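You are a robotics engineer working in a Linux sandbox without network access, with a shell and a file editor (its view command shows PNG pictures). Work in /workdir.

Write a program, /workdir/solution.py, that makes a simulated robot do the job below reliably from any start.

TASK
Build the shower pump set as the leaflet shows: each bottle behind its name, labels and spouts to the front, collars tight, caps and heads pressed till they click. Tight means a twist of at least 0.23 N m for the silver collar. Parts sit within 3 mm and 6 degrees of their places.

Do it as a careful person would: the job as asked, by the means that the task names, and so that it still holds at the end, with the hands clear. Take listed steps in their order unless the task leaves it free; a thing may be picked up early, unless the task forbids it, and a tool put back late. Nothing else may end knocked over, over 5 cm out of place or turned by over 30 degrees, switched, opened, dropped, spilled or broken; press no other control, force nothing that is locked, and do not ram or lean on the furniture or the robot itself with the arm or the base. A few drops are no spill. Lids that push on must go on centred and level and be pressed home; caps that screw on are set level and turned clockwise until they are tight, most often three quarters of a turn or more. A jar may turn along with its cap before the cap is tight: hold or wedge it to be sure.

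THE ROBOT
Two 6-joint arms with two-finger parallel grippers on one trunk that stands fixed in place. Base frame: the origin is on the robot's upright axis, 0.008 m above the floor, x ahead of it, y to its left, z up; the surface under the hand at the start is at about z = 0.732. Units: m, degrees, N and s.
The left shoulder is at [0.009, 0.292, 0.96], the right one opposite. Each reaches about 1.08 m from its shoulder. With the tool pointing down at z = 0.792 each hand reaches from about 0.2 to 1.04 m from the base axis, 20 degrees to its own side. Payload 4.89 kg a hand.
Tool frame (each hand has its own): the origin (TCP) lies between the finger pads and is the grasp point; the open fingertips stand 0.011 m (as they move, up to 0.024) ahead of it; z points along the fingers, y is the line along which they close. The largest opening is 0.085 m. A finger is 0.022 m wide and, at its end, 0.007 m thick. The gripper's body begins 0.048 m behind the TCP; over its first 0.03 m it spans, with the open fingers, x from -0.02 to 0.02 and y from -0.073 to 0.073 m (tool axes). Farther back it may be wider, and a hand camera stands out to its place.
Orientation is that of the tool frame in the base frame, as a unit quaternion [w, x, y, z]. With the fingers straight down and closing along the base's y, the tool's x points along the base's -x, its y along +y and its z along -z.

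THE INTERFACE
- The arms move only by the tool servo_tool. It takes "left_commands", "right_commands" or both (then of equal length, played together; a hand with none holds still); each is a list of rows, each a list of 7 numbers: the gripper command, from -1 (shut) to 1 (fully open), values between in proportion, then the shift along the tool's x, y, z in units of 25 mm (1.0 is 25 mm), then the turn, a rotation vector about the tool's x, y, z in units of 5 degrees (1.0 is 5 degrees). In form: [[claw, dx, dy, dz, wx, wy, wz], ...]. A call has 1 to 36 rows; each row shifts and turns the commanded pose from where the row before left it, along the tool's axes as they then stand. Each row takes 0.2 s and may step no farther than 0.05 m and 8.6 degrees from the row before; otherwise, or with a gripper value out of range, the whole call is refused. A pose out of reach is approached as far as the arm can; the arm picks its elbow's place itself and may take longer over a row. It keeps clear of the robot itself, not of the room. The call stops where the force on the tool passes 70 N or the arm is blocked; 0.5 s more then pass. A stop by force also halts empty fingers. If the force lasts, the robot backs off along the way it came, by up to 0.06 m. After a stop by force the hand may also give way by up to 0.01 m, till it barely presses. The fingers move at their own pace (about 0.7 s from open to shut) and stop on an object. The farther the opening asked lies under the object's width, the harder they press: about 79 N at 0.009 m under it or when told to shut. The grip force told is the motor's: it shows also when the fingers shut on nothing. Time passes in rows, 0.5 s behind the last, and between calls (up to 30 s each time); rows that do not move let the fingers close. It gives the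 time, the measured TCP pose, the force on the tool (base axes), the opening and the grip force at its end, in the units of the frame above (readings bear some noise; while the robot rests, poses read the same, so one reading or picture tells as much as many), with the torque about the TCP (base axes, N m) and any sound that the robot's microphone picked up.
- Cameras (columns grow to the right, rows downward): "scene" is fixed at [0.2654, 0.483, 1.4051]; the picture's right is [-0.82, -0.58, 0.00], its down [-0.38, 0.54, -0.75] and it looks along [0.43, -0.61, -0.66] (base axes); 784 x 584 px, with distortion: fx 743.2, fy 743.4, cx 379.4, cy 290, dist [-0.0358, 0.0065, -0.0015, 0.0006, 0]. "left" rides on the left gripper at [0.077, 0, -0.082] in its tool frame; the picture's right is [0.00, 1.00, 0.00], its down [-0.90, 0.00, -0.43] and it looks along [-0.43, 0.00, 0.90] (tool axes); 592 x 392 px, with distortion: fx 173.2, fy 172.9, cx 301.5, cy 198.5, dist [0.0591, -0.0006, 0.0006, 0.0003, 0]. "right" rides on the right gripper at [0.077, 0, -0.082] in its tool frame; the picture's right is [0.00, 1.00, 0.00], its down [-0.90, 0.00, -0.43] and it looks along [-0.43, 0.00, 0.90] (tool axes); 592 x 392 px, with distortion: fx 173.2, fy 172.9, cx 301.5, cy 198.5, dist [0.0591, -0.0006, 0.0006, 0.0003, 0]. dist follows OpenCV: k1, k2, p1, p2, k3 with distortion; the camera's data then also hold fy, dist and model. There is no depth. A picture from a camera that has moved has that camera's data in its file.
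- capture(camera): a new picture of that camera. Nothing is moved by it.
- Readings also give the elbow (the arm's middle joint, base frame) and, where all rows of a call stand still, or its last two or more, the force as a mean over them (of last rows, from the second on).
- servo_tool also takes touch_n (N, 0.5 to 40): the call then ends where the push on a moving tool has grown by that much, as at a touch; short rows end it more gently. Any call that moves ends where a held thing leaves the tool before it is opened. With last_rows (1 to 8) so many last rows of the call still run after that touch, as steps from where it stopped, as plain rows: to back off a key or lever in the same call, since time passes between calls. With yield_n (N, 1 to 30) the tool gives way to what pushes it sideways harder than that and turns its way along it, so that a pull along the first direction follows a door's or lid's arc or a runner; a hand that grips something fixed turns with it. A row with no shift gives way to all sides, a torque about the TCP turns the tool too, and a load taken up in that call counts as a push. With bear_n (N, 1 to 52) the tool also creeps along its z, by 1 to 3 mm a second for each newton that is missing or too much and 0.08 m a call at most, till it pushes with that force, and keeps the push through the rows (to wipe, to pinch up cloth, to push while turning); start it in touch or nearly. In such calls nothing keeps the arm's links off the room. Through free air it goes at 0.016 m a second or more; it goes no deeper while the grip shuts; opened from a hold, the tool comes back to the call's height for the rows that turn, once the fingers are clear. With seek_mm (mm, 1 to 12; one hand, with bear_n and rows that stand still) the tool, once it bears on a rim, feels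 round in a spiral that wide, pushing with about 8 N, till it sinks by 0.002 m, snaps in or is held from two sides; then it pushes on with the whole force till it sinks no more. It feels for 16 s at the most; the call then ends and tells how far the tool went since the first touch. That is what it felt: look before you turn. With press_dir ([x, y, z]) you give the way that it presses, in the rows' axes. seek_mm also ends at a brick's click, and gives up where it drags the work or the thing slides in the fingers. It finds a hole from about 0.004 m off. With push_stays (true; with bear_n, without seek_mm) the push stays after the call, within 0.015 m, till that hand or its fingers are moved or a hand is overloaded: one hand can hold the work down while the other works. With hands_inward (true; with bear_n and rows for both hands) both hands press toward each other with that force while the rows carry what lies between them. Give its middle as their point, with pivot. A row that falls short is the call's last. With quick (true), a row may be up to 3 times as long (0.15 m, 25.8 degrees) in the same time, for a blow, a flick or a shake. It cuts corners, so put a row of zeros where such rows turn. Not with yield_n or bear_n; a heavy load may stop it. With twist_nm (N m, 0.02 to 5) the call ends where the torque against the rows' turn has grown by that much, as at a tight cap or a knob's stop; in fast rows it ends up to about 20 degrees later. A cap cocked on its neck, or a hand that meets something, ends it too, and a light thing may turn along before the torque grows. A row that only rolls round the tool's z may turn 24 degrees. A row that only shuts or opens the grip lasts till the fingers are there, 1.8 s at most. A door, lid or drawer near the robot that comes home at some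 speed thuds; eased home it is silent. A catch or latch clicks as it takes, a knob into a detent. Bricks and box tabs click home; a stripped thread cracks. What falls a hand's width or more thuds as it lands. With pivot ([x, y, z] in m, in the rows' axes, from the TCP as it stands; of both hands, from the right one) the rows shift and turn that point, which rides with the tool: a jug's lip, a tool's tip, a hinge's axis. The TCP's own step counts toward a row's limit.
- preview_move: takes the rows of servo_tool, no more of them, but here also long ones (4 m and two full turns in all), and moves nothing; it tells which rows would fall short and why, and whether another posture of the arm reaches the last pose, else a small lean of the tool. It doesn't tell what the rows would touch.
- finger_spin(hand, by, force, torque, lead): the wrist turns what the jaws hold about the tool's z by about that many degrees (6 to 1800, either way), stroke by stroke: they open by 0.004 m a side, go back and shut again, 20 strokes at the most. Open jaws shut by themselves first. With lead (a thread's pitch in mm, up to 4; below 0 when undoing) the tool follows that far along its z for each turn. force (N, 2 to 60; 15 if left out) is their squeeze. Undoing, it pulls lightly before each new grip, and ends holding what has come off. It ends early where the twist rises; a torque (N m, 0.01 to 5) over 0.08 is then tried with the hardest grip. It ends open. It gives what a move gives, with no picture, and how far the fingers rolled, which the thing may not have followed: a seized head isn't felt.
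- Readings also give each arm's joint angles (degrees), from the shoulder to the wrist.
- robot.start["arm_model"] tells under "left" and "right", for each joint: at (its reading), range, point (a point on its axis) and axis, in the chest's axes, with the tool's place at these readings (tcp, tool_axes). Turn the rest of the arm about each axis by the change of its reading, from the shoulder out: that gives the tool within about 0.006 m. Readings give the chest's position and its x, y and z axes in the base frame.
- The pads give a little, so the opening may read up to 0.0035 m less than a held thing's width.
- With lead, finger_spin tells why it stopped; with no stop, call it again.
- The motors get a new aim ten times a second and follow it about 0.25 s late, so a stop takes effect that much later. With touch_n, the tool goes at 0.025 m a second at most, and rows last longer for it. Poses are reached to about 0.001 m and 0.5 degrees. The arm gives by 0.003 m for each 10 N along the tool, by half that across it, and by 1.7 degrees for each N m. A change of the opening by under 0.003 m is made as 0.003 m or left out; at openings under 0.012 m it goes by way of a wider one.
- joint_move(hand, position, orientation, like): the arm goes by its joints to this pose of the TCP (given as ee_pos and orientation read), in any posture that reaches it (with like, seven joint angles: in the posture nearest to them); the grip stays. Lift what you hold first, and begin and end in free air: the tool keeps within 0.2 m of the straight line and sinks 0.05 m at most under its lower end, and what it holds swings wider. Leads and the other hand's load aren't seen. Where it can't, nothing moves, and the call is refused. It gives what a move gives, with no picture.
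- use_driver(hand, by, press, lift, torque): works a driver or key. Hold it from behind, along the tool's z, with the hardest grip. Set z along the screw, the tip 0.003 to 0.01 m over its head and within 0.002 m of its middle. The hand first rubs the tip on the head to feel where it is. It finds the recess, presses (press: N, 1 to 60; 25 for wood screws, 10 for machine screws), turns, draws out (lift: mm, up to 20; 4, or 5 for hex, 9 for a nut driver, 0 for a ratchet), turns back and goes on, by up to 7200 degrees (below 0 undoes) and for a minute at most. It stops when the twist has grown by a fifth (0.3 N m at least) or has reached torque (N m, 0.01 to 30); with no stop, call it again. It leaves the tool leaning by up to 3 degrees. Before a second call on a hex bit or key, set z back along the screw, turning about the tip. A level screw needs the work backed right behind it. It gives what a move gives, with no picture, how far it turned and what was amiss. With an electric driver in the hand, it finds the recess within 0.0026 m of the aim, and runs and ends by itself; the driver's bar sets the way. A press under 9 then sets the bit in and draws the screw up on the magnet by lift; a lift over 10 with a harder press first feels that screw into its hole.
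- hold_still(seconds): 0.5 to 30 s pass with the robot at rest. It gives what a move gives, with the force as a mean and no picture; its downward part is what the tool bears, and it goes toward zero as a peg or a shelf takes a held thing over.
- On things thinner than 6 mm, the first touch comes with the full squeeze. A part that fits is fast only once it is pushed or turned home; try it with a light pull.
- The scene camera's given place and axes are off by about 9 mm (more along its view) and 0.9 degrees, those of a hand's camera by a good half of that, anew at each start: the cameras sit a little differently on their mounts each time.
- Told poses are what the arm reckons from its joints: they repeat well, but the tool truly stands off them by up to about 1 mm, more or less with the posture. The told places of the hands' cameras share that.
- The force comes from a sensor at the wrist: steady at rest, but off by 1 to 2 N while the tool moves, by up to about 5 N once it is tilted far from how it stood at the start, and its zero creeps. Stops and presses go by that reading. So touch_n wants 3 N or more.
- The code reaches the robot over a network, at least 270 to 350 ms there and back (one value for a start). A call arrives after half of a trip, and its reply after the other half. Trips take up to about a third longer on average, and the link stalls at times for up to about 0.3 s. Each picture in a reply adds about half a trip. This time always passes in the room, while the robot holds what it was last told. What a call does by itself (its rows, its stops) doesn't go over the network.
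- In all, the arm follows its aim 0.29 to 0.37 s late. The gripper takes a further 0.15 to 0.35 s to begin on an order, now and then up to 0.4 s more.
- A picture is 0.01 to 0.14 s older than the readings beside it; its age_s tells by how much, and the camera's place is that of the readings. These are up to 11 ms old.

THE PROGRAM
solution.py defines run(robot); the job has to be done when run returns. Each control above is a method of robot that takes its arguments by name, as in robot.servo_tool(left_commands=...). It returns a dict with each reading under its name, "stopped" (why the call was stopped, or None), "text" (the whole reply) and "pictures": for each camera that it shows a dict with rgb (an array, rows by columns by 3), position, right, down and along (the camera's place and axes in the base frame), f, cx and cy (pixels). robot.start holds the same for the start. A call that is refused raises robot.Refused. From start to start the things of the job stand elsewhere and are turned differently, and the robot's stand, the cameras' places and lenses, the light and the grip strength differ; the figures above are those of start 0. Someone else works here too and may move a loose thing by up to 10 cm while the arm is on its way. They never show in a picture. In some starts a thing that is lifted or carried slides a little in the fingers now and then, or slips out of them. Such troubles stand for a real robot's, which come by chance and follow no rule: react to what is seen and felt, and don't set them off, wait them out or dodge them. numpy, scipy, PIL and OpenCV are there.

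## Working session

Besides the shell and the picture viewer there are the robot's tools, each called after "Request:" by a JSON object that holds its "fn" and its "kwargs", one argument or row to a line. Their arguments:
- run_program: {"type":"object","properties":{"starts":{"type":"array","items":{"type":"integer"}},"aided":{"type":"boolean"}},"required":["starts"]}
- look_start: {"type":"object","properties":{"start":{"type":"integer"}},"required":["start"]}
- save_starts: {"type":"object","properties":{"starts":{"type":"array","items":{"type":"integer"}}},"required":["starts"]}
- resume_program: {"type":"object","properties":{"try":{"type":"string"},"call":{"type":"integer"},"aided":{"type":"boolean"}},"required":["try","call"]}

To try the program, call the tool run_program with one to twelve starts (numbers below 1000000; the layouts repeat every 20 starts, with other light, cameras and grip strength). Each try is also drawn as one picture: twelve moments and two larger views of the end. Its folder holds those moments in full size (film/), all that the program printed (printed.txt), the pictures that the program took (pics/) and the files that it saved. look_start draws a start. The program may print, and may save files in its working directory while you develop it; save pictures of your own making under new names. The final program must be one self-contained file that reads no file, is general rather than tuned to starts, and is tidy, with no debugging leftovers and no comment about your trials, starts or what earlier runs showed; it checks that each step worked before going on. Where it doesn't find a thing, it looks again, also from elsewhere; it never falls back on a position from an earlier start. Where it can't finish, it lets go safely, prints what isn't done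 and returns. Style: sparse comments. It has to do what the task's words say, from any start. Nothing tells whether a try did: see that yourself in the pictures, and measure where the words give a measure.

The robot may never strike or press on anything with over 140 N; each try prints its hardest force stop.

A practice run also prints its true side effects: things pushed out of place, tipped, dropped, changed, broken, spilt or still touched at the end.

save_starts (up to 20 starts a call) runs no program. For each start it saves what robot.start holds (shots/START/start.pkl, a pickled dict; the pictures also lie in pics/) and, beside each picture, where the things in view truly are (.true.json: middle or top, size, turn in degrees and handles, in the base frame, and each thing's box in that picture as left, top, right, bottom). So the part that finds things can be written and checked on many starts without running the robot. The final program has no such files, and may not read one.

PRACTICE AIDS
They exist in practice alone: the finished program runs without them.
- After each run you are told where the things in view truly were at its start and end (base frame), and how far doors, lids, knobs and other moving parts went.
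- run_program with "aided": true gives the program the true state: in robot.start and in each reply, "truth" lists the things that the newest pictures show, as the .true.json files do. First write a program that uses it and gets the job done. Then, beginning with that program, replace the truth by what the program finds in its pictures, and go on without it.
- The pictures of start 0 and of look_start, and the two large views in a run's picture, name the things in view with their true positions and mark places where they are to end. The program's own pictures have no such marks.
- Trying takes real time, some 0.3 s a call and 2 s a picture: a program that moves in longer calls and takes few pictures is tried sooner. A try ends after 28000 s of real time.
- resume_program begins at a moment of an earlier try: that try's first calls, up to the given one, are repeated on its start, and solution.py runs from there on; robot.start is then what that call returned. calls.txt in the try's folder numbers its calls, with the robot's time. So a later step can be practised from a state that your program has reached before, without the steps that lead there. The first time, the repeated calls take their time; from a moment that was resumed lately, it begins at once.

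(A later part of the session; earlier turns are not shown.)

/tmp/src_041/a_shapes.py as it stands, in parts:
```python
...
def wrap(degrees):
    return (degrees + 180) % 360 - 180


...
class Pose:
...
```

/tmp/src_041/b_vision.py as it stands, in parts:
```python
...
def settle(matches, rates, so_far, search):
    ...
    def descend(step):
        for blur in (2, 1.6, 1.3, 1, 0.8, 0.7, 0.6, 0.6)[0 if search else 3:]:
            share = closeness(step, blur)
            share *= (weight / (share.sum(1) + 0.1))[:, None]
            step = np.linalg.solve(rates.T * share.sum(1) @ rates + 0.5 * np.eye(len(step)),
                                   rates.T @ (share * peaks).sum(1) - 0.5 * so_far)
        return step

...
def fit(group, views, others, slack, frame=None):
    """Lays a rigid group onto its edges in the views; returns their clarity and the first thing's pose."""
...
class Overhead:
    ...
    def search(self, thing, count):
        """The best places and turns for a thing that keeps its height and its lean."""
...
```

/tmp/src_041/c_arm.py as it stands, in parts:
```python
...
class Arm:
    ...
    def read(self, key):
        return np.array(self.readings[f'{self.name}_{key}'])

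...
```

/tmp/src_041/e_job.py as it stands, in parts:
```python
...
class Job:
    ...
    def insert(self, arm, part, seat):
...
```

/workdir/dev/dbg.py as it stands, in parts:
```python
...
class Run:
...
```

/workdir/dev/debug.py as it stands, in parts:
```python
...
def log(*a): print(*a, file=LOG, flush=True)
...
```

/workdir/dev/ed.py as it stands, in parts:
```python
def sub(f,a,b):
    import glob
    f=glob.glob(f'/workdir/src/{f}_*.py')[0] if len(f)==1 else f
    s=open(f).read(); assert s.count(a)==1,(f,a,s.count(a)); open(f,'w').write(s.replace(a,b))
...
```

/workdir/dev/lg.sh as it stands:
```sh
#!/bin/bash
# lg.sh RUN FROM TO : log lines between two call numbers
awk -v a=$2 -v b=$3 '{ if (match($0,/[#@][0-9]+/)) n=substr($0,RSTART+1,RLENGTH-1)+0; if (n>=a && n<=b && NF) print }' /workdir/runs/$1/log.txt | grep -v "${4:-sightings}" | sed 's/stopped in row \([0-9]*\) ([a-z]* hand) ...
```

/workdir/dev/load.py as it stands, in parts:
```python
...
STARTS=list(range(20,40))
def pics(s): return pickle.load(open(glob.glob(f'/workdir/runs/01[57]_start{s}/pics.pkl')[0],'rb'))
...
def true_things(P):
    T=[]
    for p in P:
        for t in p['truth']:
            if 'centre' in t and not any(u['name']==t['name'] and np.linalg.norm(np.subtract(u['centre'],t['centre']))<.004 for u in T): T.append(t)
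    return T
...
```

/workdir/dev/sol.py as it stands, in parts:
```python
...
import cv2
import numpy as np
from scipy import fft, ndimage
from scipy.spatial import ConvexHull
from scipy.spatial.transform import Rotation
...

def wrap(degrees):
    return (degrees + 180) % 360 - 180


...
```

```bash
cd /workdir && grep -n "== install" runs/041_start154/log.txt | sed -n 3,7p; dev/lg.sh 041_start154 100 150 'sightings\|align' | cut -c1-130 | head -75
```

```text
99:== install @57 bottle 0
166:== install @107 bottle 1
308:== install @197 bottle 1
355:== install @224 bottle 2
393:== install @243 plate 0
#100 t278 l park n36 g30 -> 383.6 610.0 1078.6 y-2.8 F -0.7 -0.4 -0.1 T 0.02 gap 30.3/0  
#101 t280 l park n3 g30 -> 382.5 620.8 1078.6 y-0.1 F -0.1 -0.4 0.2 T 0.01 gap 30.3/0  
#102 t289 r travel n33 g60 -> 593.1 -348.0 946.7 y-80.2 F 0.0 -0.2 0.3 T 0.0 gap 60.5/0  
#104 t294 r travel n18 g60 -> 592.3 -348.3 946.2 y0.2 F 0.4 0.1 0.5 T -0.01 gap 60.5/0  
#106 t299 r travel n17 g60 -> 592.3 -348.2 946.2 y79.9 F -0.1 0.2 0.2 T -0.01 gap 60.5/0  
== install @107 bottle 1
read_label @107 bottle 844.1 89.1 746.3 y6 t0
pick @107 left bottle 844.1 89.1 746.3 y6 t0 [0.0 0.0 122.9 y-165 t180]
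#108 t305 r park n21 g60 -> 379.6 -620.0 1080.0 y0.0 F 0.3 0.3 0.5 T 0.01 gap 60.5/0  
#109 t314 l travel n36 g32 -> 723.8 227.4 914.4 y15.3 F -0.5 0.0 0.3 T 0.0 gap 33.3/0  
#110 t316 l travel n7 g32 -> 843.2 89.3 912.4 y20.9 F -0.3 0.7 0.6 T 0.02 gap 33.3/0  
fit45 @111 track bottle 0.61 d 0.5 -0.2 -0.0 r 0.0 0.0 -1.1
#112 t318 l go n2 g32 -> 845.3 90.1 905.0 y19.8 F -0.6 -0.5 0.6 T 0.02 gap 33.3/0  
#113 t321 l feel n8 g32 -> 844.7 88.5 869.6 y19.3 F -0.6 0.1 1.2 T 0.02 gap 33.3/0  
fit46 @114 track bottle 0.47 d -0.2 -0.1 0.0 r 0.0 0.0 -1.6
fit47 @114 track bottle 0.47 d -0.2 -0.1 0.0 r 0.0 0.0 -2.0
#115 t323 l grip n1 g17 -> 844.7 88.4 869.5 y19.3 F -0.8 0.1 0.4 T 0.01 gap 21.8/44  
insert @115 left bottle 844.7 88.4 746.3 y3 t0 [0.0 31.8 13.1 y90 t0]
#116 t332 l travel n36 g17 -> 515.7 -96.4 923.6 y-142.2 F -0.4 0.0 -0.4 T 0.01 gap 21.8/43  
#117 t336 l travel n19 g17 -> 501.9 -236.2 995.0 y169.4 F -0.7 0.5 -0.9 T -0.01 gap 21.8/43  
fit52 @118 track stand 0.75 d 0.6 -1.1 0.0 r -0.0 -0.0 -0.1
fit53 @118 held_at bottle 0.60 d 0.5 -0.3 -0.3 r 0.2 0.0 -0.6
fit54 @118 held_at bottle 0.61 d 1.0 -0.4 -1.2 r 0.2 0.2 -0.5
fit55 @118 held_at bottle 0.63 d 2.2 -0.5 -2.6 r 0.2 0.7 -0.2
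fit56 @118 sight stand 0.75 d -0.2 0.1 1.1 r -0.1 -0.2 0.1
#119 t339 l go n2 g17 -> 502.4 -233.4 986.9 y169.4 F 0.4 0.0 0.0 T 0.01 gap 21.8/43  
#120 t343 l feel n15 g17 -> 502.5 -233.3 914.6 y169.4 F 0.3 -0.1 0.3 T -0.01 gap 21.8/43  
fit57 @121 held_at bottle 0.53 d -0.2 0.0 -0.3 r 0.1 0.0 -0.7
fit58 @121 held_at bottle 0.54 d 0.3 0.1 -1.0 r 0.1 0.2 -0.5
fit59 @121 held_at bottle 0.58 d 1.2 0.1 -1.9 r 0.2 2.6 -1.2
fit60 @121 sight stand 0.75 d -0.3 0.6 1.1 r -0.1 -0.1 -0.1
#122 t345 l go n2 g17 -> 501.8 -235.3 915.0 y170.1 F -0.7 -0.8 0.3 T 0.01 gap 21.8/43  
#124 t348 l feel n14 g17 -> 501.0 -235.4 902.2 y170.1 F -0.8 -0.5 2.0 T -0.01 gap 21.8/43 STOP8 touch
#125 t350 l go n2 g17 -> 501.6 -233.7 914.2 y170.2 F -0.2 -1.0 -0.8 T 0.0 gap 21.8/43  
fit61 @126 held_at bottle 0.55 d 0.4 0.2 -0.1 r -0.0 0.1 -0.3
fit62 @126 held_at bottle 0.55 d 0.5 0.2 -0.4 r -0.0 0.1 -0.3
fit63 @126 held_at bottle 0.59 d 1.5 0.2 -1.4 r 0.3 2.8 -0.8
fit64 @126 sight stand 0.75 d 0.1 0.1 1.2 r -0.1 -0.1 0.0
#130 t356 l feel n13 g17 -> 500.8 -235.3 902.1 y170.6 F -0.4 0.4 1.6 T -0.03 gap 21.8/42 STOP7 touch
#131 t358 l go n2 g17 -> 500.8 -235.3 915.0 y170.7 F -0.8 0.1 0.4 T -0.03 gap 21.8/42  
fit65 @132 held_at bottle 0.52 d 0.2 -0.3 -0.2 r -0.2 0.1 0.1
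fit66 @132 held_at bottle 0.52 d 0.4 -0.3 -0.6 r -0.2 0.2 0.2
fit67 @132 held_at bottle 0.54 d -0.9 0.0 2.8 r 0.1 -5.3 3.6
fit68 @132 sight stand 0.75 d -0.2 -0.1 1.0 r -0.1 -0.1 -0.0
#135 t363 l feel n14 g17 -> 502.4 -233.7 902.1 y170.1 F -0.3 -0.2 0.6 T -0.01 gap 21.8/43 STOP7 touch
#136 t365 l go n2 g17 -> 502.5 -233.8 915.1 y170.6 F -0.8 0.5 -0.6 T -0.01 gap 21.8/42  
fit69 @137 held_at bottle 0.54 d 0.1 0.0 -0.2 r -0.0 -0.0 -0.3
fit70 @137 held_at bottle 0.54 d 0.3 0.1 -0.7 r -0.0 0.1 -0.1
fit71 @137 held_at bottle 0.58 d 1.3 0.1 -1.5 r 0.3 2.7 -1.2
fit72 @137 sight stand 0.75 d -0.1 0.0 1.0 r -0.1 -0.1 0.0
#140 t370 l feel n14 g17 -> 502.9 -234.8 903.0 y170.6 F -1.4 0.3 0.3 T -0.01 gap 21.8/42 STOP7 touch
#141 t372 l go n2 g17 -> 503.7 -235.8 915.5 y170.6 F -0.6 0.7 0.0 T -0.01 gap 21.8/43  
fit73 @142 held_at bottle 0.55 d 0.2 0.0 -0.1 r -0.1 1.2 -0.8
fit74 @142 held_at bottle 0.54 d 0.3 -0.0 -0.2 r -0.2 0.8 -1.2
fit75 @142 held_at bottle 0.58 d 1.5 0.1 -1.5 r -0.2 2.0 -0.3
fit76 @142 sight stand 0.75 d 0.2 0.1 1.2 r -0.1 -0.1 -0.0
#143 t374 l go n2 g17 -> 502.7 -235.4 914.9 y171.9 F -0.2 -0.1 -0.6 T -0.01 gap 21.8/43  
#146 t379 l feel n14 g17 -> 503.9 -235.1 902.4 y171.3 F 0.1 -0.2 0.9 T -0.04 gap 21.8/43 STOP7 touch
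#147 t380 l go n2 g17 -> 502.2 -234.6 915.2 y171.3 F -0.6 0.0 -0.5 T 0.0 gap 21.8/43  
fit77 @148 held_at bottle 0.52 d -0.1 -0.1 -0.1 r -0.4 -0.6 0.4
fit78 @148 held_at bottle 0.53 d 0.1 -0.1 -0.5 r -0.4 -0.4 0.5
fit79 @148 held_at bottle 0.57 d 1.1 -0.1 -1.1 r -0.2 3.4 -0.2
fit80 @148 sight stand 0.75 d -0.2 -0.1 1.1 r -0.1 -0.1 0.0
#149 t382 l go n2 g17 -> 504.2 -233.6 915.3 y171.3 F -0.6 -0.6 -0.5 T 0.0 gap 21.8/43  
```

```bash
cd /workdir && dev/lg.sh 041_start154 150 224 'sightings\|align\|fit\| go ' | cut -c1-130; dev/lg.sh 041_start154 197 224 '#' | cut -c1-110;  cat dev/dbg.py
```

```text
#153 t388 l feel n14 g17 -> 503.3 -234.4 902.3 y171.3 F -1.2 -0.3 1.0 T -0.04 gap 21.8/43 STOP7 touch
#158 t395 l feel n14 g17 -> 504.0 -236.2 902.5 y171.3 F 0.1 0.8 0.4 T -0.01 gap 21.8/42 STOP8 touch
#164 t404 l feel n14 g17 -> 502.6 -234.0 902.5 y170.7 F 0.7 -2.2 1.5 T -0.05 gap 21.8/43 STOP8 touch
#171 t413 l feel n13 g17 -> 502.9 -234.5 902.3 y171.2 F -0.4 -0.5 1.8 T -0.05 gap 21.8/43 STOP7 touch
#177 t421 l feel n14 g17 -> 501.3 -235.1 902.8 y171.1 F 0.9 1.8 1.6 T -0.03 gap 21.8/43 STOP7 touch
#184 t431 l feel n14 g17 -> 503.6 -234.1 902.6 y170.5 F -0.9 0.1 1.3 T -0.01 gap 21.8/42 STOP8 touch
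#188 t437 l feel n15 g17 -> 502.7 -236.3 903.6 y170.5 F -0.1 -0.3 1.3 T -0.03 gap 21.8/42 STOP8 touch
set_down @189 left [844.5 88.9 746.3 y3 t0]
#190 t448 l travel n36 g17 -> 683.7 -3.3 906.3 y-58.6 F -0.4 -0.3 -0.2 T -0.01 gap 21.8/43  
#191 t453 l travel n19 g17 -> 843.3 87.6 891.4 y20.7 F -0.6 0.0 0.3 T 0.0 gap 21.8/42  
#194 t456 l feel n2 g17 -> 842.9 88.3 879.9 y20.2 F -1.0 0.4 -0.2 T 0.01 gap 21.8/43  
#195 t458 l feel n7 g17 -> 842.6 89.2 869.3 y20.3 F -1.1 0.3 4.5 T 0.01 gap 21.8/42  
release @195 left
#196 t460 l grip n1 g30 -> 842.7 89.2 866.4 y20.3 F -0.1 -0.6 0.4 T 0.02 gap 30.9/0  
== install @197 bottle 1
read_label @197 bottle 844.5 88.9 746.3 y3 t0
pick @197 left bottle 844.5 88.9 746.3 y3 t0 [0.0 0.0 122.9 y135 t180]
#198 t466 l travel n15 g32 -> 844.4 89.1 916.4 y-42.2 F 0.1 -0.1 0.1 T 0.0 gap 30.9/0  
#201 t471 l feel n8 g32 -> 842.5 88.5 869.6 y-40.5 F -0.6 -0.1 1.2 T 0.0 gap 30.9/0  
#203 t473 l grip n1 g17 -> 842.5 88.5 869.6 y-40.5 F -0.2 -0.3 1.4 T 0.01 gap 21.8/41  
insert @203 left bottle 842.9 88.1 746.3 y4 t0 [0.0 31.8 13.1 y90 t0]
#204 t482 l travel n36 g17 -> 577.7 -235.1 928.6 y108.4 F 0.3 -0.5 -0.3 T 0.01 gap 21.8/42  
#205 t484 l travel n7 g17 -> 501.3 -235.1 995.9 y108.4 F -0.7 -0.6 -0.8 T -0.03 gap 21.8/42  
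#208 t490 l feel n14 g17 -> 502.0 -234.5 917.9 y108.2 F -1.1 -0.2 0.4 T 0.0 gap 21.8/42  
#214 t498 l feel n14 g17 -> 502.6 -236.0 905.3 y109.0 F -1.0 -1.0 0.7 T -0.03 gap 21.8/42 STOP7 touch
#221 t509 l feel n13 g17 -> 503.1 -236.6 885.4 y108.4 F -0.4 -0.1 1.0 T -0.01 gap 21.8/41 STOP13 touch
release @221 left
#222 t511 l grip n1 g30 -> 503.2 -236.6 885.4 y108.4 F -0.4 0.0 0.8 T 0.0 gap 30.9/0  
inspect @223 left bottle 501.9 -234.4 759.1 y153 t1 [0.0 31.8 13.1 y90 t0]
OFF bottle -0.6 -0.5 -0.0 0.9
read_label @224 bottle 502.2 -234.4 761.0 y154 t1
== install @224 bottle 2
read_label @224 bottle 841.4 202.0 746.3 y44 t0
pick @224 left bottle 841.4 202.0 746.3 y44 t0 [0.0 0.0 122.9 y105 t180]
== install @197 bottle 1
read_label @197 bottle 844.5 88.9 746.3 y3 t0
pick @197 left bottle 844.5 88.9 746.3 y3 t0 [0.0 0.0 122.9 y135 t180]
fit108 @199 track bottle 0.69 d -1.0 -2.0 0.0 r 0.0 0.0 1.5
fit109 @202 track bottle 0.64 d 0.3 0.2 0.0 r -0.0 -0.0 -0.9
insert @203 left bottle 842.9 88.1 746.3 y4 t0 [0.0 31.8 13.1 y90 t0]
fit110 @206 track stand 0.77 d 0.5 -0.8 0.0 r -0.0 0.0 0.1
fit111 @206 held_at bottle 0.56 d -0.8 -0.2 -0.2 r -0.3 -0.3 0.4
fit112 @206 held_at bottle 0.59 d 0.3 -0.2 -2.6 r -0.2 0.2 0.2
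fit113 @206 held_at bottle 0.60 d 1.1 -0.3 -3.8 r -0.2 0.6 0.6
fit114 @206 sight stand 0.78 d -0.0 0.0 1.1 r 0.1 -0.2 0.0
fit115 @209 held_at bottle 0.63 d -0.1 -0.2 -0.2 r -0.2 2.1 -0.2
fit116 @209 held_at bottle 0.63 d 0.2 -0.2 -0.7 r -0.2 2.1 -0.1
fit117 @209 held_at bottle 0.64 d 1.0 -0.2 -1.6 r -0.2 2.7 -0.3
fit118 @209 sight stand 0.74 d -0.6 -0.0 1.4 r 0.3 -0.4 0.0
fit119 @216 held_at bottle 0.63 d 0.4 0.1 -0.1 r 0.2 -1.3 0.2
fit120 @216 held_at bottle 0.62 d 0.4 0.1 -0.2 r 0.2 -1.2 0.2
fit121 @216 held_at bottle 0.62 d 0.3 0.0 -0.1 r 0.2 -1.4 0.3
fit122 @216 sight stand 0.74 d 0.0 0.0 1.5 r 0.3 -0.5 0.0
release @221 left
inspect @223 left bottle 501.9 -234.4 759.1 y153 t1 [0.0 31.8 13.1 y90 t0]
fit123 @224 sight stand 0.74 d -0.2 -0.2 1.6 r 0.4 -0.5 -0.0
fit124 @224 <genexpr> bottle 0.67 d -0.1 -0.3 -0.4 r -0.1 -0.0 1.0
OFF bottle -0.6 -0.5 -0.0 0.9
read_label @224 bottle 502.2 -234.4 761.0 y154 t1
== install @224 bottle 2
read_label @224 bottle 841.4 202.0 746.3 y44 t0
pick @224 left bottle 841.4 202.0 746.3 y44 t0 [0.0 0.0 122.9 y105 t180]
# python dev/dbg.py RUN fit-ids...   (before/after overlays)
from load import *
class Run:
    def __init__(s,name): s.d=pickle.load(open(f'/workdir/runs/{name}/dbg.pkl','rb')); s.fits=s.d['fits']; s.V={}
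    def view(s,n):
        if n not in s.V:
            m=next(v for v in s.d['views'] if v['n']==n); v=View.__new__(View)
            v.rgb=cv2.imdecode(m['png'],1); v.mount=m['mount']; v.tool=Pose(*m['tool']); v.gap=m['gap']; v.told=Pose(*m['told']); v.focal,v.centre,v.dist=m['focal'],m['centre'],m['dist']; v.hand=m['hand']; v.n=n; s.V[n]=v
        return s.V[n]
    def case(s,i):
        f=s.fits[i]; T=lambda L:[Thing(k,Pose(p,R),c) for k,p,R,c in L]
        return T(f['group']),[s.view(n) for n in f['n']],T(f['others']),f['slack'],f['frame'] and Pose(*f['frame'])
    def show(s,i,r=None,size=420):
        g,V,o,_,fr=s.case(i); place(g,Pose(*s.fits[i]['pose'])); v=V[-1]
        if r is None: r=42 if g[0].kind in('cap','collar','head') else 70 if g[0].kind in('pump','bottle') else 210
        return overlay(v,g,size//(2*r),(g[0].to_world(g[0].shape.middle*(g[0].kind!='pump')),r),o+g)
if __name__=='__main__':
    R=Run(sys.argv[1]); I=[a.split(':') for a in sys.argv[2:]]
    mont([R.show(*map(int,i)) for i in I],min(4,len(I)),'/workdir/pics/m.png',labels=[f"{i[0]} {R.fits[int(i[0])]['who']} {R.fits[int(i[0])]['shown']:.2f}" for i in I])
def crop(R,n,p,r,size=260):
    v=R.view(n); x,y=v.project(np.array(p)*MM); return cv2.resize(cv2.getRectSubPix(v.rgb,(2*r,2*r),(float(x),float(y))),(size,size),interpolation=cv2.INTER_CUBIC)
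def state(R,n):
    d=pickle.loads(R.d['states'][max(k for k in R.d['states'] if k<=n)]); T=[Thing(k,Pose(p,Q),c) for k,p,Q,c,_ in d['things']]
    for t,x in zip(T,d['things']): t.fallen=t.pose.tilt>30
    V=[R.view(v['n']) for v in R.d['views'][:12]]; T0=[Thing(k,Pose(p,Q),c) for k,p,Q,c,_ in pickle.loads(next(iter(R.d['states'].values())))['things']]
    for t,u in zip(T,T0): t.colour=colour_of(u,V,T0)
    d['first']=V,T0
    return T,[T[i] for i in d['built']],d
```

```bash
cd /workdir && ls runs/041_start154 shots | head -40 | tr '\n' ' '; cat > dev/t_yaw.py <<'E'
# bottle yaw error at each stage
from dbg import *
import re,os
TR={s%20:[t for t in true_things(pics(s)) if 'bottle' in t['name']] for s in STARTS}
rows=[]
for d in sorted(glob.glob('runs/02[68]_*')+glob.glob('runs/041_*')+sum((glob.glob(f'runs/{a}_*') for a in sys.argv[1:]),[])):
    s=int(d.split('start')[1])%20; log=open(d+'/log.txt').read()
    for b in log.split('== install')[1:]:
        m=re.search(r' pick @\d+ \w+ bottle (\S+) (\S+) \S+ y(\S+) t\d+ \[.* y(\S+) t',b)
        if not m or 'insert' not in b: continue
        t=min(TR[s],key=lambda t:np.hypot(t['centre'][0]*1e3-float(m[1]),t['centre'][1]*1e3-float(m[2])))
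        if np.hypot(t['centre'][0]*1e3-float(m[1]),t['centre'][1]*1e3-float(m[2]))>5: continue
        R=globals().setdefault('C',{}).get(d) or C.setdefault(d,Run(os.path.basename(d)))
        tr=[int(i) for i in re.findall(r'fit(\d+) @\d+ track bottle',b.split(' insert ')[0])]
        e=lambda Q:(Pose(R=Q).yaw-t['yaw']+45)%90-45
        first=R.fits[tr[0]]; second=next(R.fits[i] for i in tr if R.fits[i]['n']!=first['n'])
        held=[float(x) for x in re.findall(r'held_at bottle .* (\S+)$',b,re.M)][::3]
        n=len(re.findall('sight stand',re.split(r'\n release|\nTROUBLE',b)[0]))-1
        rows.append((int(d.split('start')[1]),(float(m[4])+45)%90-45,e(first['group'][0][2]),e(first['pose'][1]),e(second['pose'][1]),e(second['pose'][1])+sum(held[:2]),n))
    C.clear()
rows=np.array(rows); np.set_printoptions(suppress=True,precision=1,linewidth=150)
print(len(rows),'rms',np.sqrt((rows[:,2:6]**2).mean(0)).round(2).tolist()); print(rows[rows[:,6]>1])
for g in sorted(set(rows[:,1])): r=rows[rows[:,1]==g]; print(g,len(r),r[:,2:6].mean(0),r[:,2:6].std(0),r[:,6].mean().round(2))
E
OMP_NUM_THREADS=1 python dev/t_yaw.py
```

```text
runs/041_start154: calls.txt dbg.pkl film film.png log.txt pics printed.txt solution.py  shots: 0 1 10 11 12 13 14 15 16 17 18 19 2 3 4 5 6 7 8 9 105 rms [0.94, 0.78, 0.9, 1.09]
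[[112.    0.   -1.6  -2.3  -0.4   1.2   4. ]
 [114.   15.    0.7   0.5   1.6   1.4   3. ]
 [120.    0.    2.1   1.3   1.4  -1.6   4. ]
 [122.    0.    0.    0.8  -0.4  -1.9   2. ]
 [137.    0.    1.1  -0.3   1.4   2.3   3. ]
 [140.    0.    0.4  -1.4   0.4   0.8   5. ]
 [141.    0.   -0.4  -1.9  -1.8  -1.9   3. ]
 [154.   15.    0.8  -0.3  -1.9  -3.2  12. ]
 [154.  -45.   -1.9  -0.5  -1.4  -1.2   2. ]]
-45.0 1 [-1.9 -0.5 -1.4 -1.2] [0. 0. 0. 0.] 2.0
-15.0 2 [ 0.5 -0.2 -0.9 -0.8] [0.  0.  0.3 0.2] -1.0
0.0 95 [0.4 0.1 0.4 0.2] [0.9 0.8 0.8 1. ] 0.59
15.0 7 [ 0.5 -0.2 -0.2 -0.5] [0.5 0.8 1.1 1.5] 2.0
```

```bash
cd /workdir && for s in 152 155; do awk '/== install.*bottle 0/,/== install.*bottle 1/' runs/041_start$s/log.txt | awk '/pick.*bottle/,/OFF/' | grep -v 'sightings\|align\| go \|travel' | awk '/held_at/{k++; if(k%3!=1 && k>9) next} /sight stand/{j++; if(j>2) next} {print}' | sed 's/stopped in row \([0-9]*\).*/STOP\1/; s/touch_n=5 //; s/^ *//' | cut -c1-100; done
```

```text
pick @69 left bottle 850.6 78.7 736.8 y78 t0 [0.0 0.0 125.4 y90 t180]
#70 t194 r park n28 g15 -> 378.9 -620.0 1078.7 y-0.5 F 0.1 0.6 0.1 T -0.02 gap 14.3/0  
fit32 @73 track bottle 0.63 d 0.6 0.0 0.0 r 0.0 0.0 -1.2
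#75 t212 l feel n8 g33 -> 850.9 78.6 862.6 y-12.7 F 0.2 0.0 0.0 T 0.02 gap 33.2/0  
fit33 @76 track bottle 0.54 d 0.4 -0.2 0.0 r 0.0 0.0 0.1
fit34 @76 track bottle 0.54 d 0.5 -0.2 0.0 r 0.0 0.0 0.2
#77 t215 l grip n1 g18 -> 851.0 78.6 862.7 y-12.6 F 0.3 -0.2 0.0 T 0.03 gap 22.9/23  
insert @77 left bottle 851.6 78.5 736.8 y77 t0 [-59.5 32.6 13.4 y180 t0]
fit39 @80 track stand 0.77 d 0.1 -0.5 0.0 r -0.0 0.0 0.1
fit40 @80 held_at bottle 0.52 d 0.7 -0.3 -0.3 r -0.4 0.1 2.3
fit41 @80 held_at bottle 0.53 d 0.9 -0.4 -0.7 r -0.4 0.2 2.4
fit42 @80 held_at bottle 0.60 d 1.8 -0.1 -1.6 r 0.1 0.4 7.3
fit43 @80 sight stand 0.78 d -0.0 0.3 1.4 r 0.0 -0.2 -0.0
#82 t232 l feel n15 g18 -> 470.2 -210.5 910.8 y163.4 F 0.4 -0.1 -0.5 T 0.02 gap 22.9/22  
fit44 @83 held_at bottle 0.52 d 0.0 -0.0 -0.1 r -0.1 -0.1 1.5
fit45 @83 held_at bottle 0.53 d 0.6 -0.0 -1.4 r -0.1 0.1 1.6
fit46 @83 held_at bottle 0.53 d 1.5 0.2 -2.8 r 0.0 0.7 4.1
fit47 @83 sight stand 0.77 d -0.4 -0.3 1.2 r 0.1 -0.1 0.0
#88 t240 l feel n14 g18 -> 469.7 -209.6 898.6 y161.9 F 0.3 -0.2 0.0 T 0.01 gap 22.9/22 STOP6
fit48 @90 held_at bottle 0.48 d 0.3 -0.0 -0.1 r 0.1 -0.6 1.2
fit49 @90 held_at bottle 0.50 d 0.8 0.0 -1.6 r 0.0 -0.3 1.3
fit50 @90 held_at bottle 0.53 d 3.6 0.1 -3.5 r 0.3 3.4 1.9
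#95 t249 l feel n14 g18 -> 469.6 -210.1 898.6 y160.3 F -0.2 0.5 0.2 T 0.03 gap 22.9/21 STOP6
fit52 @97 held_at bottle 0.49 d 0.1 -0.0 -0.0 r 0.1 -0.3 1.1
#101 t258 l feel n14 g18 -> 471.5 -208.8 897.3 y159.3 F 0.0 0.5 -0.1 T 0.04 gap 22.9/21 STOP7
fit56 @103 held_at bottle 0.48 d 0.1 0.1 0.0 r 0.1 -0.4 0.9
#106 t265 l feel n14 g18 -> 471.6 -210.8 898.2 y158.2 F 0.3 0.2 -0.3 T 0.03 gap 22.9/21 STOP7
fit60 @108 held_at bottle 0.50 d -0.3 0.2 -0.0 r 0.1 -0.6 0.5
#109 t270 l feel n14 g18 -> 471.8 -209.9 897.2 y158.2 F -0.1 0.5 0.5 T 0.01 gap 22.9/21 STOP8
fit64 @111 held_at bottle 0.51 d 0.9 0.1 0.0 r 0.1 0.0 0.3
#114 t276 l feel n14 g18 -> 472.4 -208.7 897.5 y157.7 F -0.5 -0.2 -0.9 T 0.01 gap 22.3/22 STOP7
fit68 @116 held_at bottle 0.50 d -0.4 0.1 -0.3 r 0.3 -1.3 0.5
#120 t285 l feel n14 g18 -> 471.2 -210.5 897.6 y157.2 F 0.8 0.3 -0.3 T 0.01 gap 22.3/21 STOP7
fit72 @122 held_at bottle 0.47 d 0.2 -0.2 0.0 r -0.2 -0.8 1.1
#125 t292 l feel n14 g18 -> 470.0 -208.3 894.4 y155.9 F 0.5 0.1 -1.1 T -0.14 gap 22.3/21 STOP8
#126 t295 l feel n9 g18 touch_n=12 -> 469.6 -208.5 875.7 y155.7 F -2.5 1.5 5.1 T -0.34 gap 22.3/21  
release @126 left
#127 t297 l grip n1 g31 -> 469.6 -208.5 875.7 y155.7 F 0.0 0.6 -0.3 T 0.02 gap 30.7/0  
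inspect @128 left bottle 468.3 -207.6 747.0 y-105 t0 [-59.5 32.6 13.4 y180 t0]
fit77 @129 <genexpr> bottle 0.48 d -1.2 0.9 -0.3 r 0.1 0.1 0.8
OFF bottle 0.2 0.0 0.0 0.3
pick @79 left bottle 827.9 203.4 740.1 y77 t0 [0.0 0.0 134.2 y-105 t180]
fit32 @81 track bottle 0.67 d 1.2 0.3 -0.0 r 0.0 0.0 -0.6
#83 t232 l feel n8 g35 -> 826.6 203.6 874.4 y151.6 F 0.6 -0.2 0.6 T -0.01 gap 35.2/0  
fit33 @84 track bottle 0.61 d 0.3 -0.1 0.0 r 0.0 0.0 -1.0
#85 t234 l grip n1 g20 -> 826.6 203.6 874.3 y151.6 F 0.4 -0.2 0.2 T -0.01 gap 24.5/35  
insert @85 left bottle 826.3 203.7 740.1 y76 t0 [-64.7 35.5 14.6 y-0 t0]
fit34 @89 track stand 0.77 d 0.6 0.6 -0.0 r 0.0 -0.0 -0.0
fit35 @89 held_at bottle 0.65 d -0.0 0.1 0.1 r -0.2 -0.3 0.2
fit36 @89 held_at bottle 0.65 d -0.1 0.2 0.3 r -0.3 -0.3 0.3
fit37 @89 held_at bottle 0.65 d -0.3 0.2 0.4 r -0.2 -0.4 0.4
fit38 @89 sight stand 0.78 d -0.1 0.3 1.5 r 0.3 -0.1 0.0
fit39 @91 held_at bottle 0.67 d 0.4 -0.1 0.1 r -0.2 0.3 0.0
fit40 @91 held_at bottle 0.66 d 0.2 -0.1 0.3 r -0.2 0.2 0.0
fit41 @91 held_at bottle 0.67 d 0.4 -0.1 0.1 r -0.1 0.3 0.0
fit42 @91 sight stand 0.78 d 0.3 0.0 1.5 r 0.3 -0.2 0.0
#92 t261 l feel n17 g20 -> 467.0 -202.1 910.1 y154.3 F -0.6 0.2 -0.6 T -0.03 gap 24.5/34 STOP9
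fit43 @94 held_at bottle 0.67 d -0.2 0.2 0.0 r 0.1 -0.1 -0.4
fit44 @94 held_at bottle 0.67 d -0.2 0.2 0.0 r 0.1 -0.1 -0.4
fit45 @94 held_at bottle 0.67 d -0.3 0.1 0.2 r 0.1 -0.2 -0.5
#96 t266 l feel n16 g20 -> 467.0 -202.4 910.5 y154.9 F -0.3 0.6 -0.3 T -0.03 gap 24.5/34 STOP7
fit47 @98 held_at bottle 0.65 d 0.1 0.1 0.0 r 0.1 -0.1 -0.0
#101 t273 l feel n15 g20 -> 467.2 -201.8 910.0 y154.9 F -0.2 0.2 -0.3 T -0.02 gap 24.5/34 STOP7
fit51 @103 held_at bottle 0.65 d -0.1 -0.1 -0.1 r 0.1 -0.3 0.2
#107 t281 l feel n15 g20 -> 467.4 -202.6 910.9 y154.9 F -0.1 0.0 -0.8 T -0.01 gap 24.0/34 STOP7
fit55 @109 held_at bottle 0.65 d 0.2 -0.0 0.1 r -0.1 -0.4 -0.2
#113 t290 l feel n15 g20 -> 467.4 -202.2 889.1 y154.9 F 0.0 -0.3 0.2 T 0.0 gap 24.0/34 STOP15
release @113 left
#114 t291 l grip n1 g33 -> 467.4 -202.2 889.0 y154.9 F 0.0 -0.2 0.5 T -0.01 gap 33.5/0  
inspect @115 left bottle 465.6 -202.6 755.1 y79 t1 [-64.7 35.5 14.6 y-0 t0]
fit60 @116 <genexpr> bottle 0.66 d 0.1 0.8 -0.8 r 0.2 -0.2 1.1
OFF bottle -0.3 0.7 -0.0 1.2
```

```bash
cd /workdir && for n in 120 125 130; do cat src/*.py | grep -v '^ *log(' | awk -v n=$n 'length>n' | wc -l; done; grep -n '.\{126,\}' src/*.py | grep -v ' log(' | cut -c5-
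```

```text
60
29
17
a_shapes.py:152:    'rack': Shape([block(75, 20, 118, RACK_TOP), block(75, 39, 0, 10)] + [block(4, 20, 10, 118, x=x) for x in (-71, 71)], spacing=5),
b_vision.py:286:        if len(found) < count * len(offsets) and possible(group[0]) and not any(group[0].overlaps(other) for other in others):
b_vision.py:304:    """The clarity, averaged over directions, of edges that nothing else accounts for; the rest count as missing by `doubt`."""
b_vision.py:318:    group, overhead = [copy.copy(thing) for thing in group], Overhead([unexplained(view, others, []) for view in views], area)
c_arm.py:71:        to_other_arm = min(np.linalg.norm((self.base + joint - p)[:2]) for p in (self.base * (1, -1, 1), REST * (1, -self.side, 1)))
d_plan.py:20:    'plate': [Grip(9.7, 2, 6, (0, 180), y, 16) for y in (-18.1, 18.1)] + [Grip(35.4, 2, 6, (90, 270), 0, 18, x) for x in (-31, 31)],
d_plan.py:27:    'cap': [Grip(18.6, 12.5, 6, ACROSS, 0, 14), Grip(18.6, 2, 6, ACROSS), Grip(18.6, 15, 6, ACROSS), Grip(20.5, 10.2, 6, ALONG)],
d_plan.py:28:    'pump': [Grip(14, 20, 7, ACROSS, 0, 16), Grip(12, -22, 7, ACROSS, 0, 15), Grip(5.4, -55, 4, ACROSS), Grip(5.4, -98, 4, ACROSS)],
d_plan.py:29:    'collar': [Grip(31.6, 10.5, 6, ACROSS, 0, 14), Grip(31.6, 0, 6, ACROSS), Grip(31.6, 15, 6, ACROSS), Grip(15.6, 7.8, 6, ALONG)],
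d_plan.py:172:            away = min(np.linalg.norm((pose.p - other.p)[:2]) + 0.05 * np.linalg.norm(pose.R - other.R) for other in (start, end))
d_plan.py:173:            floor.append(pose.p[2] + HEADWAY + clutter.depths(np.r_[pose.to_world(points), arm.bulk(pose)])[min(int(away / 0.012) + 1, 4)])
d_plan.py:179:        return 200 * (arch.max() - max(cruise, start.p[2], end.p[2])) / pace ** 3 + 5000 * pinch if pinch < 0.75 * HEADWAY else np.inf, path
d_plan.py:199:    wanted = np.array([0.12 if other.fallen else dict(head=0.085, cap=0.06, collar=0.06).get(other.kind, 0.05) for other in others])
d_plan.py:213:        far = sum(np.maximum(np.linalg.norm((pose.to_world(work) - arm.base)[:, :2], axis=1) - 0.82, 0).sum() for arm in arms)
d_plan.py:217:    step, side, yaws = (0.015, 0.25, range(-90, 91, 15)) if np.ptp(outline[:, 0]) > 0.1 and not thing.fallen else (0.06, 0.45, [0])
e_job.py:113:        return self.built + [part for part in loose if self.on_stand(part, part.pose) and propped(part, self.table) and not part.lost]
e_job.py:141:                if len(found.points) > 0.7 * len(thing.edges(view.camera.p)[0]) and found.hits.sum() < 0.12 * found.weight.sum():
e_job.py:152:        clutter, ring = Clutter(self.besides(arm.load), self.table), circle(height / 4, max(spot[2], self.table + 0.045), *spot[:2])
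e_job.py:159:                    lookouts.append((yaw, ~np.any([thing.hides(ring, tool.to_world(EYE), 0) for thing in others], axis=0), tool))
e_job.py:196:        found = views and landings(group, views, self.besides(group), self.table + np.multiply(ledges, MM * self.scale), area, perches)
e_job.py:197:        return ranked((shown - self.scenery(thing, pose) - MISS * sum(np.linalg.norm(pose.p - p) < 0.015 for p in thing.misses), pose)
e_job.py:213:                if shown > FAINT and best[0] < SURE and all(np.linalg.norm(thing.middle - middle) > 0.02 for middle in checked):
e_job.py:291:            return 3 * sum(arm is other and np.linalg.norm((goal @ grasp).R - (end @ hold).R) < 0.8 for other, _, hold, end in self.failed)
e_job.py:342:        place(arm.load, Pose(thing.pose.p + across * (across @ (arm.pose.p - (thing.pose @ grasp).p)), turn(twist) @ thing.pose.R))
e_job.py:350:        swings = [Pose(pivot + k * (15 * UP + 7 * np.cross(axis, UP)) * MM, turn(k * tilt, axis)) for k in np.linspace(0, 1, 16)]
e_job.py:379:        if thing.kind != 'pump' and any(Thing(thing.kind, goal, self.scale).overlaps(other) for other in self.besides(arm.load)):
e_job.py:536:            self.readings.update(self.robot.finger_spin(hand=arm.name, by=-min(turned + 90, 1500), force=40, lead=-3, torque=1))
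e_job.py:582:        shown, part.pose = ranked(fit([Thing(part.kind, guess, self.scale)], [view], self.besides([part]), slack) for guess in guesses)[0]
e_job.py:700:        while self.built[-1].kind in ('tray', 'grate') and fit(self.built[-1:], views, self.things, spread(0.7, 0.7, 0.3))[0] < SURE:
```

```bash
cd /workdir && (OMP_NUM_THREADS=1 python dev/dry.py 20 23 33 34 > /tmp/dry_before.txt 2>&1); python - <<'E'
import glob,re,sys
sys.path.insert(0,'dev')
from ed import *
for f in glob.glob('src/*.py'):
    s=open(f).read().replace('np.linalg.norm(','norm(').replace('np.linalg.solve(','solve(')
    s=re.sub(r'norm\(\(([\w\.\+ ]+?) - ([\w\.]+)\)\[:2\]\)',r'apart(\1, \2)',s)
    open(f,'w').write(s)
sub('a','import numpy as np\n','import numpy as np\nfrom numpy.linalg import norm, solve\n')
sub('a','def wrap(degrees):','def apart(a, b):\n    """The distance between two points as seen from above."""\n    return norm((a - b)[:2])\n\n\ndef wrap(degrees):')
E
grep -n 'apart(' src/*.py | cut -c5-170; grep -n '\[:2\])' src/*.py | grep norm | cut -c5-170; echo; grep -n '.\{121,\}' src/*.py | grep -v ' log(' | cut -c5-; grep -n -A1 'step = solve' src/b_vision.py; sed -n 96,122p src/b_vision.py
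```

```text
a_shapes.py:29:def apart(a, b):
c_arm.py:71:        to_other_arm = min(apart(self.base + joint, p) for p in (self.base * (1, -1, 1), REST * (1, -self.side, 1)))
d_plan.py:172:            away = min(apart(pose.p, other.p) + 0.05 * norm(pose.R - other.R) for other in (start, end))
e_job.py:194:            perches = [pose for pose in perches if apart(pose.p, centre) < reach]
e_job.py:249:        if apart(end.p, arm.pose.p) < 0.02:
e_job.py:317:        if apart(tool.p, arm.pose.p) > 0.01 or norm(tool.R - arm.pose.R) > 0.16:
e_job.py:465:        below = [part for part in self.built if part.kind in kinds and apart(part.pose.p, goal.p) < 0.01]
a_shapes.py:31:    return norm((a - b)[:2])
c_arm.py:72:        to_trunk = norm((self.base + joint)[:2])
d_plan.py:210:        return np.minimum.reduceat(norm(local - np.clip(local, box.min(0)[:2], box.max(0)[:2]), axis=1), firsts)
e_job.py:477:            if norm(((self.stand.pose @ seat @ grasp).p - arm.pose.p)[:2]) < 0.012:

a_shapes.py:121:                    edges.append((*piece[np.delete(hull.simplices[face], k)], normals[face], normals[other], bend < 0.6))
a_shapes.py:149:    'bottle': Shape([np.r_[block(23.7, 23.7, 0, 97, corner=6.7), oblong(22, 22, 99, 5)], lathe((11.7, 99), (11.7, 123.5))],
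a_shapes.py:151:    'plate': Shape([block(125, 23, 0, 10)], [circle(13.3, 10, x) for x in SLOT_X] + [circle(4.4, 10, x) for x in POST_X], 4),
a_shapes.py:157:                   np.r_[block(3.8, 18, 14.5, 18.2, y=-27.8), block(2.8, 18, 13.5, 19.2, y=-27)]], [circle(3.7, 0)[::-1]]),
a_shapes.py:158:    'rack': Shape([block(75, 20, 118, RACK_TOP), block(75, 39, 0, 10)] + [block(4, 20, 10, 118, x=x) for x in (-71, 71)], spacing=5),
a_shapes.py:162:SYMMETRY = dict(stand=360, head=360, tray=180, grate=180, plate=180, rack=180, edge=180, bottle=90, cap=0, pump=0, collar=0)
b_vision.py:91:        place = self.OFFSETS[1:-1] + 0.25 * np.clip((after - before) / np.maximum(2 * here - before - after, 1e-6), -1, 1)
b_vision.py:208:            rates.append(np.column_stack([own * (t is thing) for t in things] + [camera * (m is view.mount) for m in mounts]
b_vision.py:237:            yield sample(view.rgb, maps[..., :2]).astype(np.float32), sample(view.open_area, maps[..., :2]) * maps[..., 2]
b_vision.py:286:        if len(found) < count * len(offsets) and possible(group[0]) and not any(group[0].overlaps(other) for other in others):
b_vision.py:304:    """The clarity, averaged over directions, of edges that nothing else accounts for; the rest count as missing by `doubt`."""
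b_vision.py:306:        ways, amounts = unit(np.vstack([m.pull[:, :2] for m in matches])), np.concatenate([getattr(m, key) for m in matches])
b_vision.py:318:    group, overhead = [copy.copy(thing) for thing in group], Overhead([unexplained(view, others, []) for view in views], area)
b_vision.py:340:        found += [weighed(pose, 0.4) for _, pose in sightings(group, overhead, others, 4 if z == levels[0] else 2, possible)]
b_vision.py:384:    points = thing.to_world(MM * np.linspace(np.linspace(*inner[:2], 7), np.linspace(*inner[:1:-1], 7), 5).reshape(-1, 3))
b_vision.py:400:                for label, body in zip(*(hues(thing, patch @ turn(yaw), view, things) for patch in (LABEL, ABOVE_LABEL))):
c_arm.py:100:        return np.r_[np.clip(2 * self.opening / WIDE - 1, -1, 1), np.divide(shift, 0.025), np.divide(degrees, 5)].tolist()
d_plan.py:20:    'plate': [Grip(9.7, 2, 6, (0, 180), y, 16) for y in (-18.1, 18.1)] + [Grip(35.4, 2, 6, (90, 270), 0, 18, x) for x in (-31, 31)],
d_plan.py:27:    'cap': [Grip(18.6, 12.5, 6, ACROSS, 0, 14), Grip(18.6, 2, 6, ACROSS), Grip(18.6, 15, 6, ACROSS), Grip(20.5, 10.2, 6, ALONG)],
d_plan.py:28:    'pump': [Grip(14, 20, 7, ACROSS, 0, 16), Grip(12, -22, 7, ACROSS, 0, 15), Grip(5.4, -55, 4, ACROSS), Grip(5.4, -98, 4, ACROSS)],
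d_plan.py:29:    'collar': [Grip(31.6, 10.5, 6, ACROSS, 0, 14), Grip(31.6, 0, 6, ACROSS), Grip(31.6, 15, 6, ACROSS), Grip(15.6, 7.8, 6, ALONG)],
d_plan.py:74:    for way, lean, yaw, (cost, skew, shift, depth) in itertools.product(np.add(ways, grip.yaws), leans, (0, 180), pinches):
d_plan.py:84:    """How a fallen thing is turned once the hand has swung over to lean the other way; None if the grasp can't do that."""
d_plan.py:97:        pad = Pose((np.array([grip.x, grip.y, grip.z]) * thing.scale + corner * UP) * MM, turn(yaw) @ DOWN @ turn(lean, Y))
d_plan.py:173:            floor.append(pose.p[2] + HEADWAY + clutter.depths(np.r_[pose.to_world(points), arm.bulk(pose)])[min(int(away / 0.012) + 1, 4)])
d_plan.py:179:        return 200 * (arch.max() - max(cruise, start.p[2], end.p[2])) / pace ** 3 + 5000 * pinch if pinch < 0.75 * HEADWAY else np.inf, path
d_plan.py:199:    wanted = np.array([0.12 if other.fallen else dict(head=0.085, cap=0.06, collar=0.06).get(other.kind, 0.05) for other in others])
d_plan.py:217:    step, side, yaws = (0.015, 0.25, range(-90, 91, 15)) if np.ptp(outline[:, 0]) > 0.1 and not thing.fallen else (0.06, 0.45, [0])
e_job.py:20:LOOKOUTS = ((0.52, -0.03, 0), (0.52, 0.14, 80), (0.76, 0.14, 80), (0.78, -0.02, 0), (0.76, -0.2, -80), (0.52, -0.2, -80))
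e_job.py:52:            rows = [arm.rows(arm.leg(arm.pose, upright([x - back, y + 0.22 * arm.side, 1.02], yaw))) for arm in self.arms]
e_job.py:56:                self.readings.update(self.robot.servo_tool(left_commands=left[k:k + 36], right_commands=right[k:k + 36]))
e_job.py:72:        leaflet = Thing('leaflet', *straight_edge(views, (0.78, 1.12, -0.65, 0.55), self.table, np.arange(1, 1.21, 0.05)))
e_job.py:94:        for shown, pose in sightings([Thing(kind, Pose(self.table * UP), self.scale)], overhead, self.things, 2 * count + 4):
e_job.py:113:        return self.built + [part for part in loose if self.on_stand(part, part.pose) and propped(part, self.table) and not part.lost]
e_job.py:141:                if len(found.points) > 0.7 * len(thing.edges(view.camera.p)[0]) and found.hits.sum() < 0.12 * found.weight.sum():
e_job.py:152:        clutter, ring = Clutter(self.besides(arm.load), self.table), circle(height / 4, max(spot[2], self.table + 0.045), *spot[:2])
e_job.py:159:                    lookouts.append((yaw, ~np.any([thing.hides(ring, tool.to_world(EYE), 0) for thing in others], axis=0), tool))
e_job.py:164:            return np.sqrt(np.sum(shown, axis=0)).mean() + (np.minimum(np.diff(yaws), 80).sum() - np.abs(yaws).mean()) / 500
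e_job.py:196:        found = views and landings(group, views, self.besides(group), self.table + np.multiply(ledges, MM * self.scale), area, perches)
e_job.py:197:        return ranked((shown - self.scenery(thing, pose) - MISS * sum(norm(pose.p - p) < 0.015 for p in thing.misses), pose)
e_job.py:291:            return 3 * sum(arm is other and norm((goal @ grasp).R - (end @ hold).R) < 0.8 for other, _, hold, end in self.failed)
e_job.py:298:        return next(filter(None, (self.plan([thing], lambda *_: goals, grip) for grip in range(len(grips(thing))))), None)
e_job.py:306:        points = np.r_[tool.to_world(np.vstack(hand_points(gape(thing)))), pose.to_world(thing.pose.to_local(cloud(group)))]
e_job.py:342:        place(arm.load, Pose(thing.pose.p + across * (across @ (arm.pose.p - (thing.pose @ grasp).p)), turn(twist) @ thing.pose.R))
e_job.py:350:        swings = [Pose(pivot + k * (15 * UP + 7 * np.cross(axis, UP)) * MM, turn(k * tilt, axis)) for k in np.linspace(0, 1, 16)]
e_job.py:379:        if thing.kind != 'pump' and any(Thing(thing.kind, goal, self.scale).overlaps(other) for other in self.besides(arm.load)):
e_job.py:508:        square = upright(collar.to_world(GRIPS['collar'].z * MM * UP), tool_yaw(arm.pose)).raised(fingertip(width(collar)))
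e_job.py:536:            self.readings.update(self.robot.finger_spin(hand=arm.name, by=-min(turned + 90, 1500), force=40, lead=-3, torque=1))
e_job.py:548:        """Bears down harder and harder until the part clicks or the hand has gone too far; returns whether it clicked."""
e_job.py:582:        shown, part.pose = ranked(fit([Thing(part.kind, guess, self.scale)], [view], self.besides([part]), slack) for guess in guesses)[0]
e_job.py:618:        bottles = sorted((thing for thing in self.things if thing.kind == kind), key=lambda bottle: -warmth(bottle.colour))
e_job.py:700:        while self.built[-1].kind in ('tray', 'grate') and fit(self.built[-1:], views, self.things, spread(0.7, 0.7, 0.3))[0] < SURE:
138:            step = solve(rates.T * share.sum(1) @ rates + 0.5 * np.eye(len(step)),
139-                                   rates.T @ (share * peaks).sum(1) - 0.5 * so_far)
        rival = np.minimum(*((strength * (side * self.peaks < 1.5)).max(1, keepdims=True) for side in (1, -1)))
        standing = clear * np.sqrt(np.minimum(strength / (rival + 1e-6), 1))
        self.hits = self.weight * (standing * np.exp(-0.5 * self.peaks ** 2)).max(1)

    def rates(self, frame):
        """Pixels moved along each normal for each unit of a twist in that frame."""
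        return np.c_[self.pull @ frame.R, np.cross(self.points - frame.p, self.pull) @ frame.R]


def visible(points, thing, view, others):
    shown, eye = sample(view.open_area, view.project(points)[None])[0] > 0.99, view.camera.p
    for other in others:
        if shown.any() and (thing.kind, other.kind) != ('grate', 'tray'):
            shown[shown] = ~other.hides(points[shown], eye, -0.3 * MM if other is thing else MM)
    return shown


def match(thing, view, others):
    points, steps = thing.edges(view.camera.p)
    shown = visible(points, thing, view, {thing, *others})
    return Match(view, points[shown], steps[shown])


def clarity(matches):
    """The share of the edge points that lie on edges."""
    return sum(m.hits.sum() for m in matches) / max(sum(m.weight.sum() for m in matches), 10)
```

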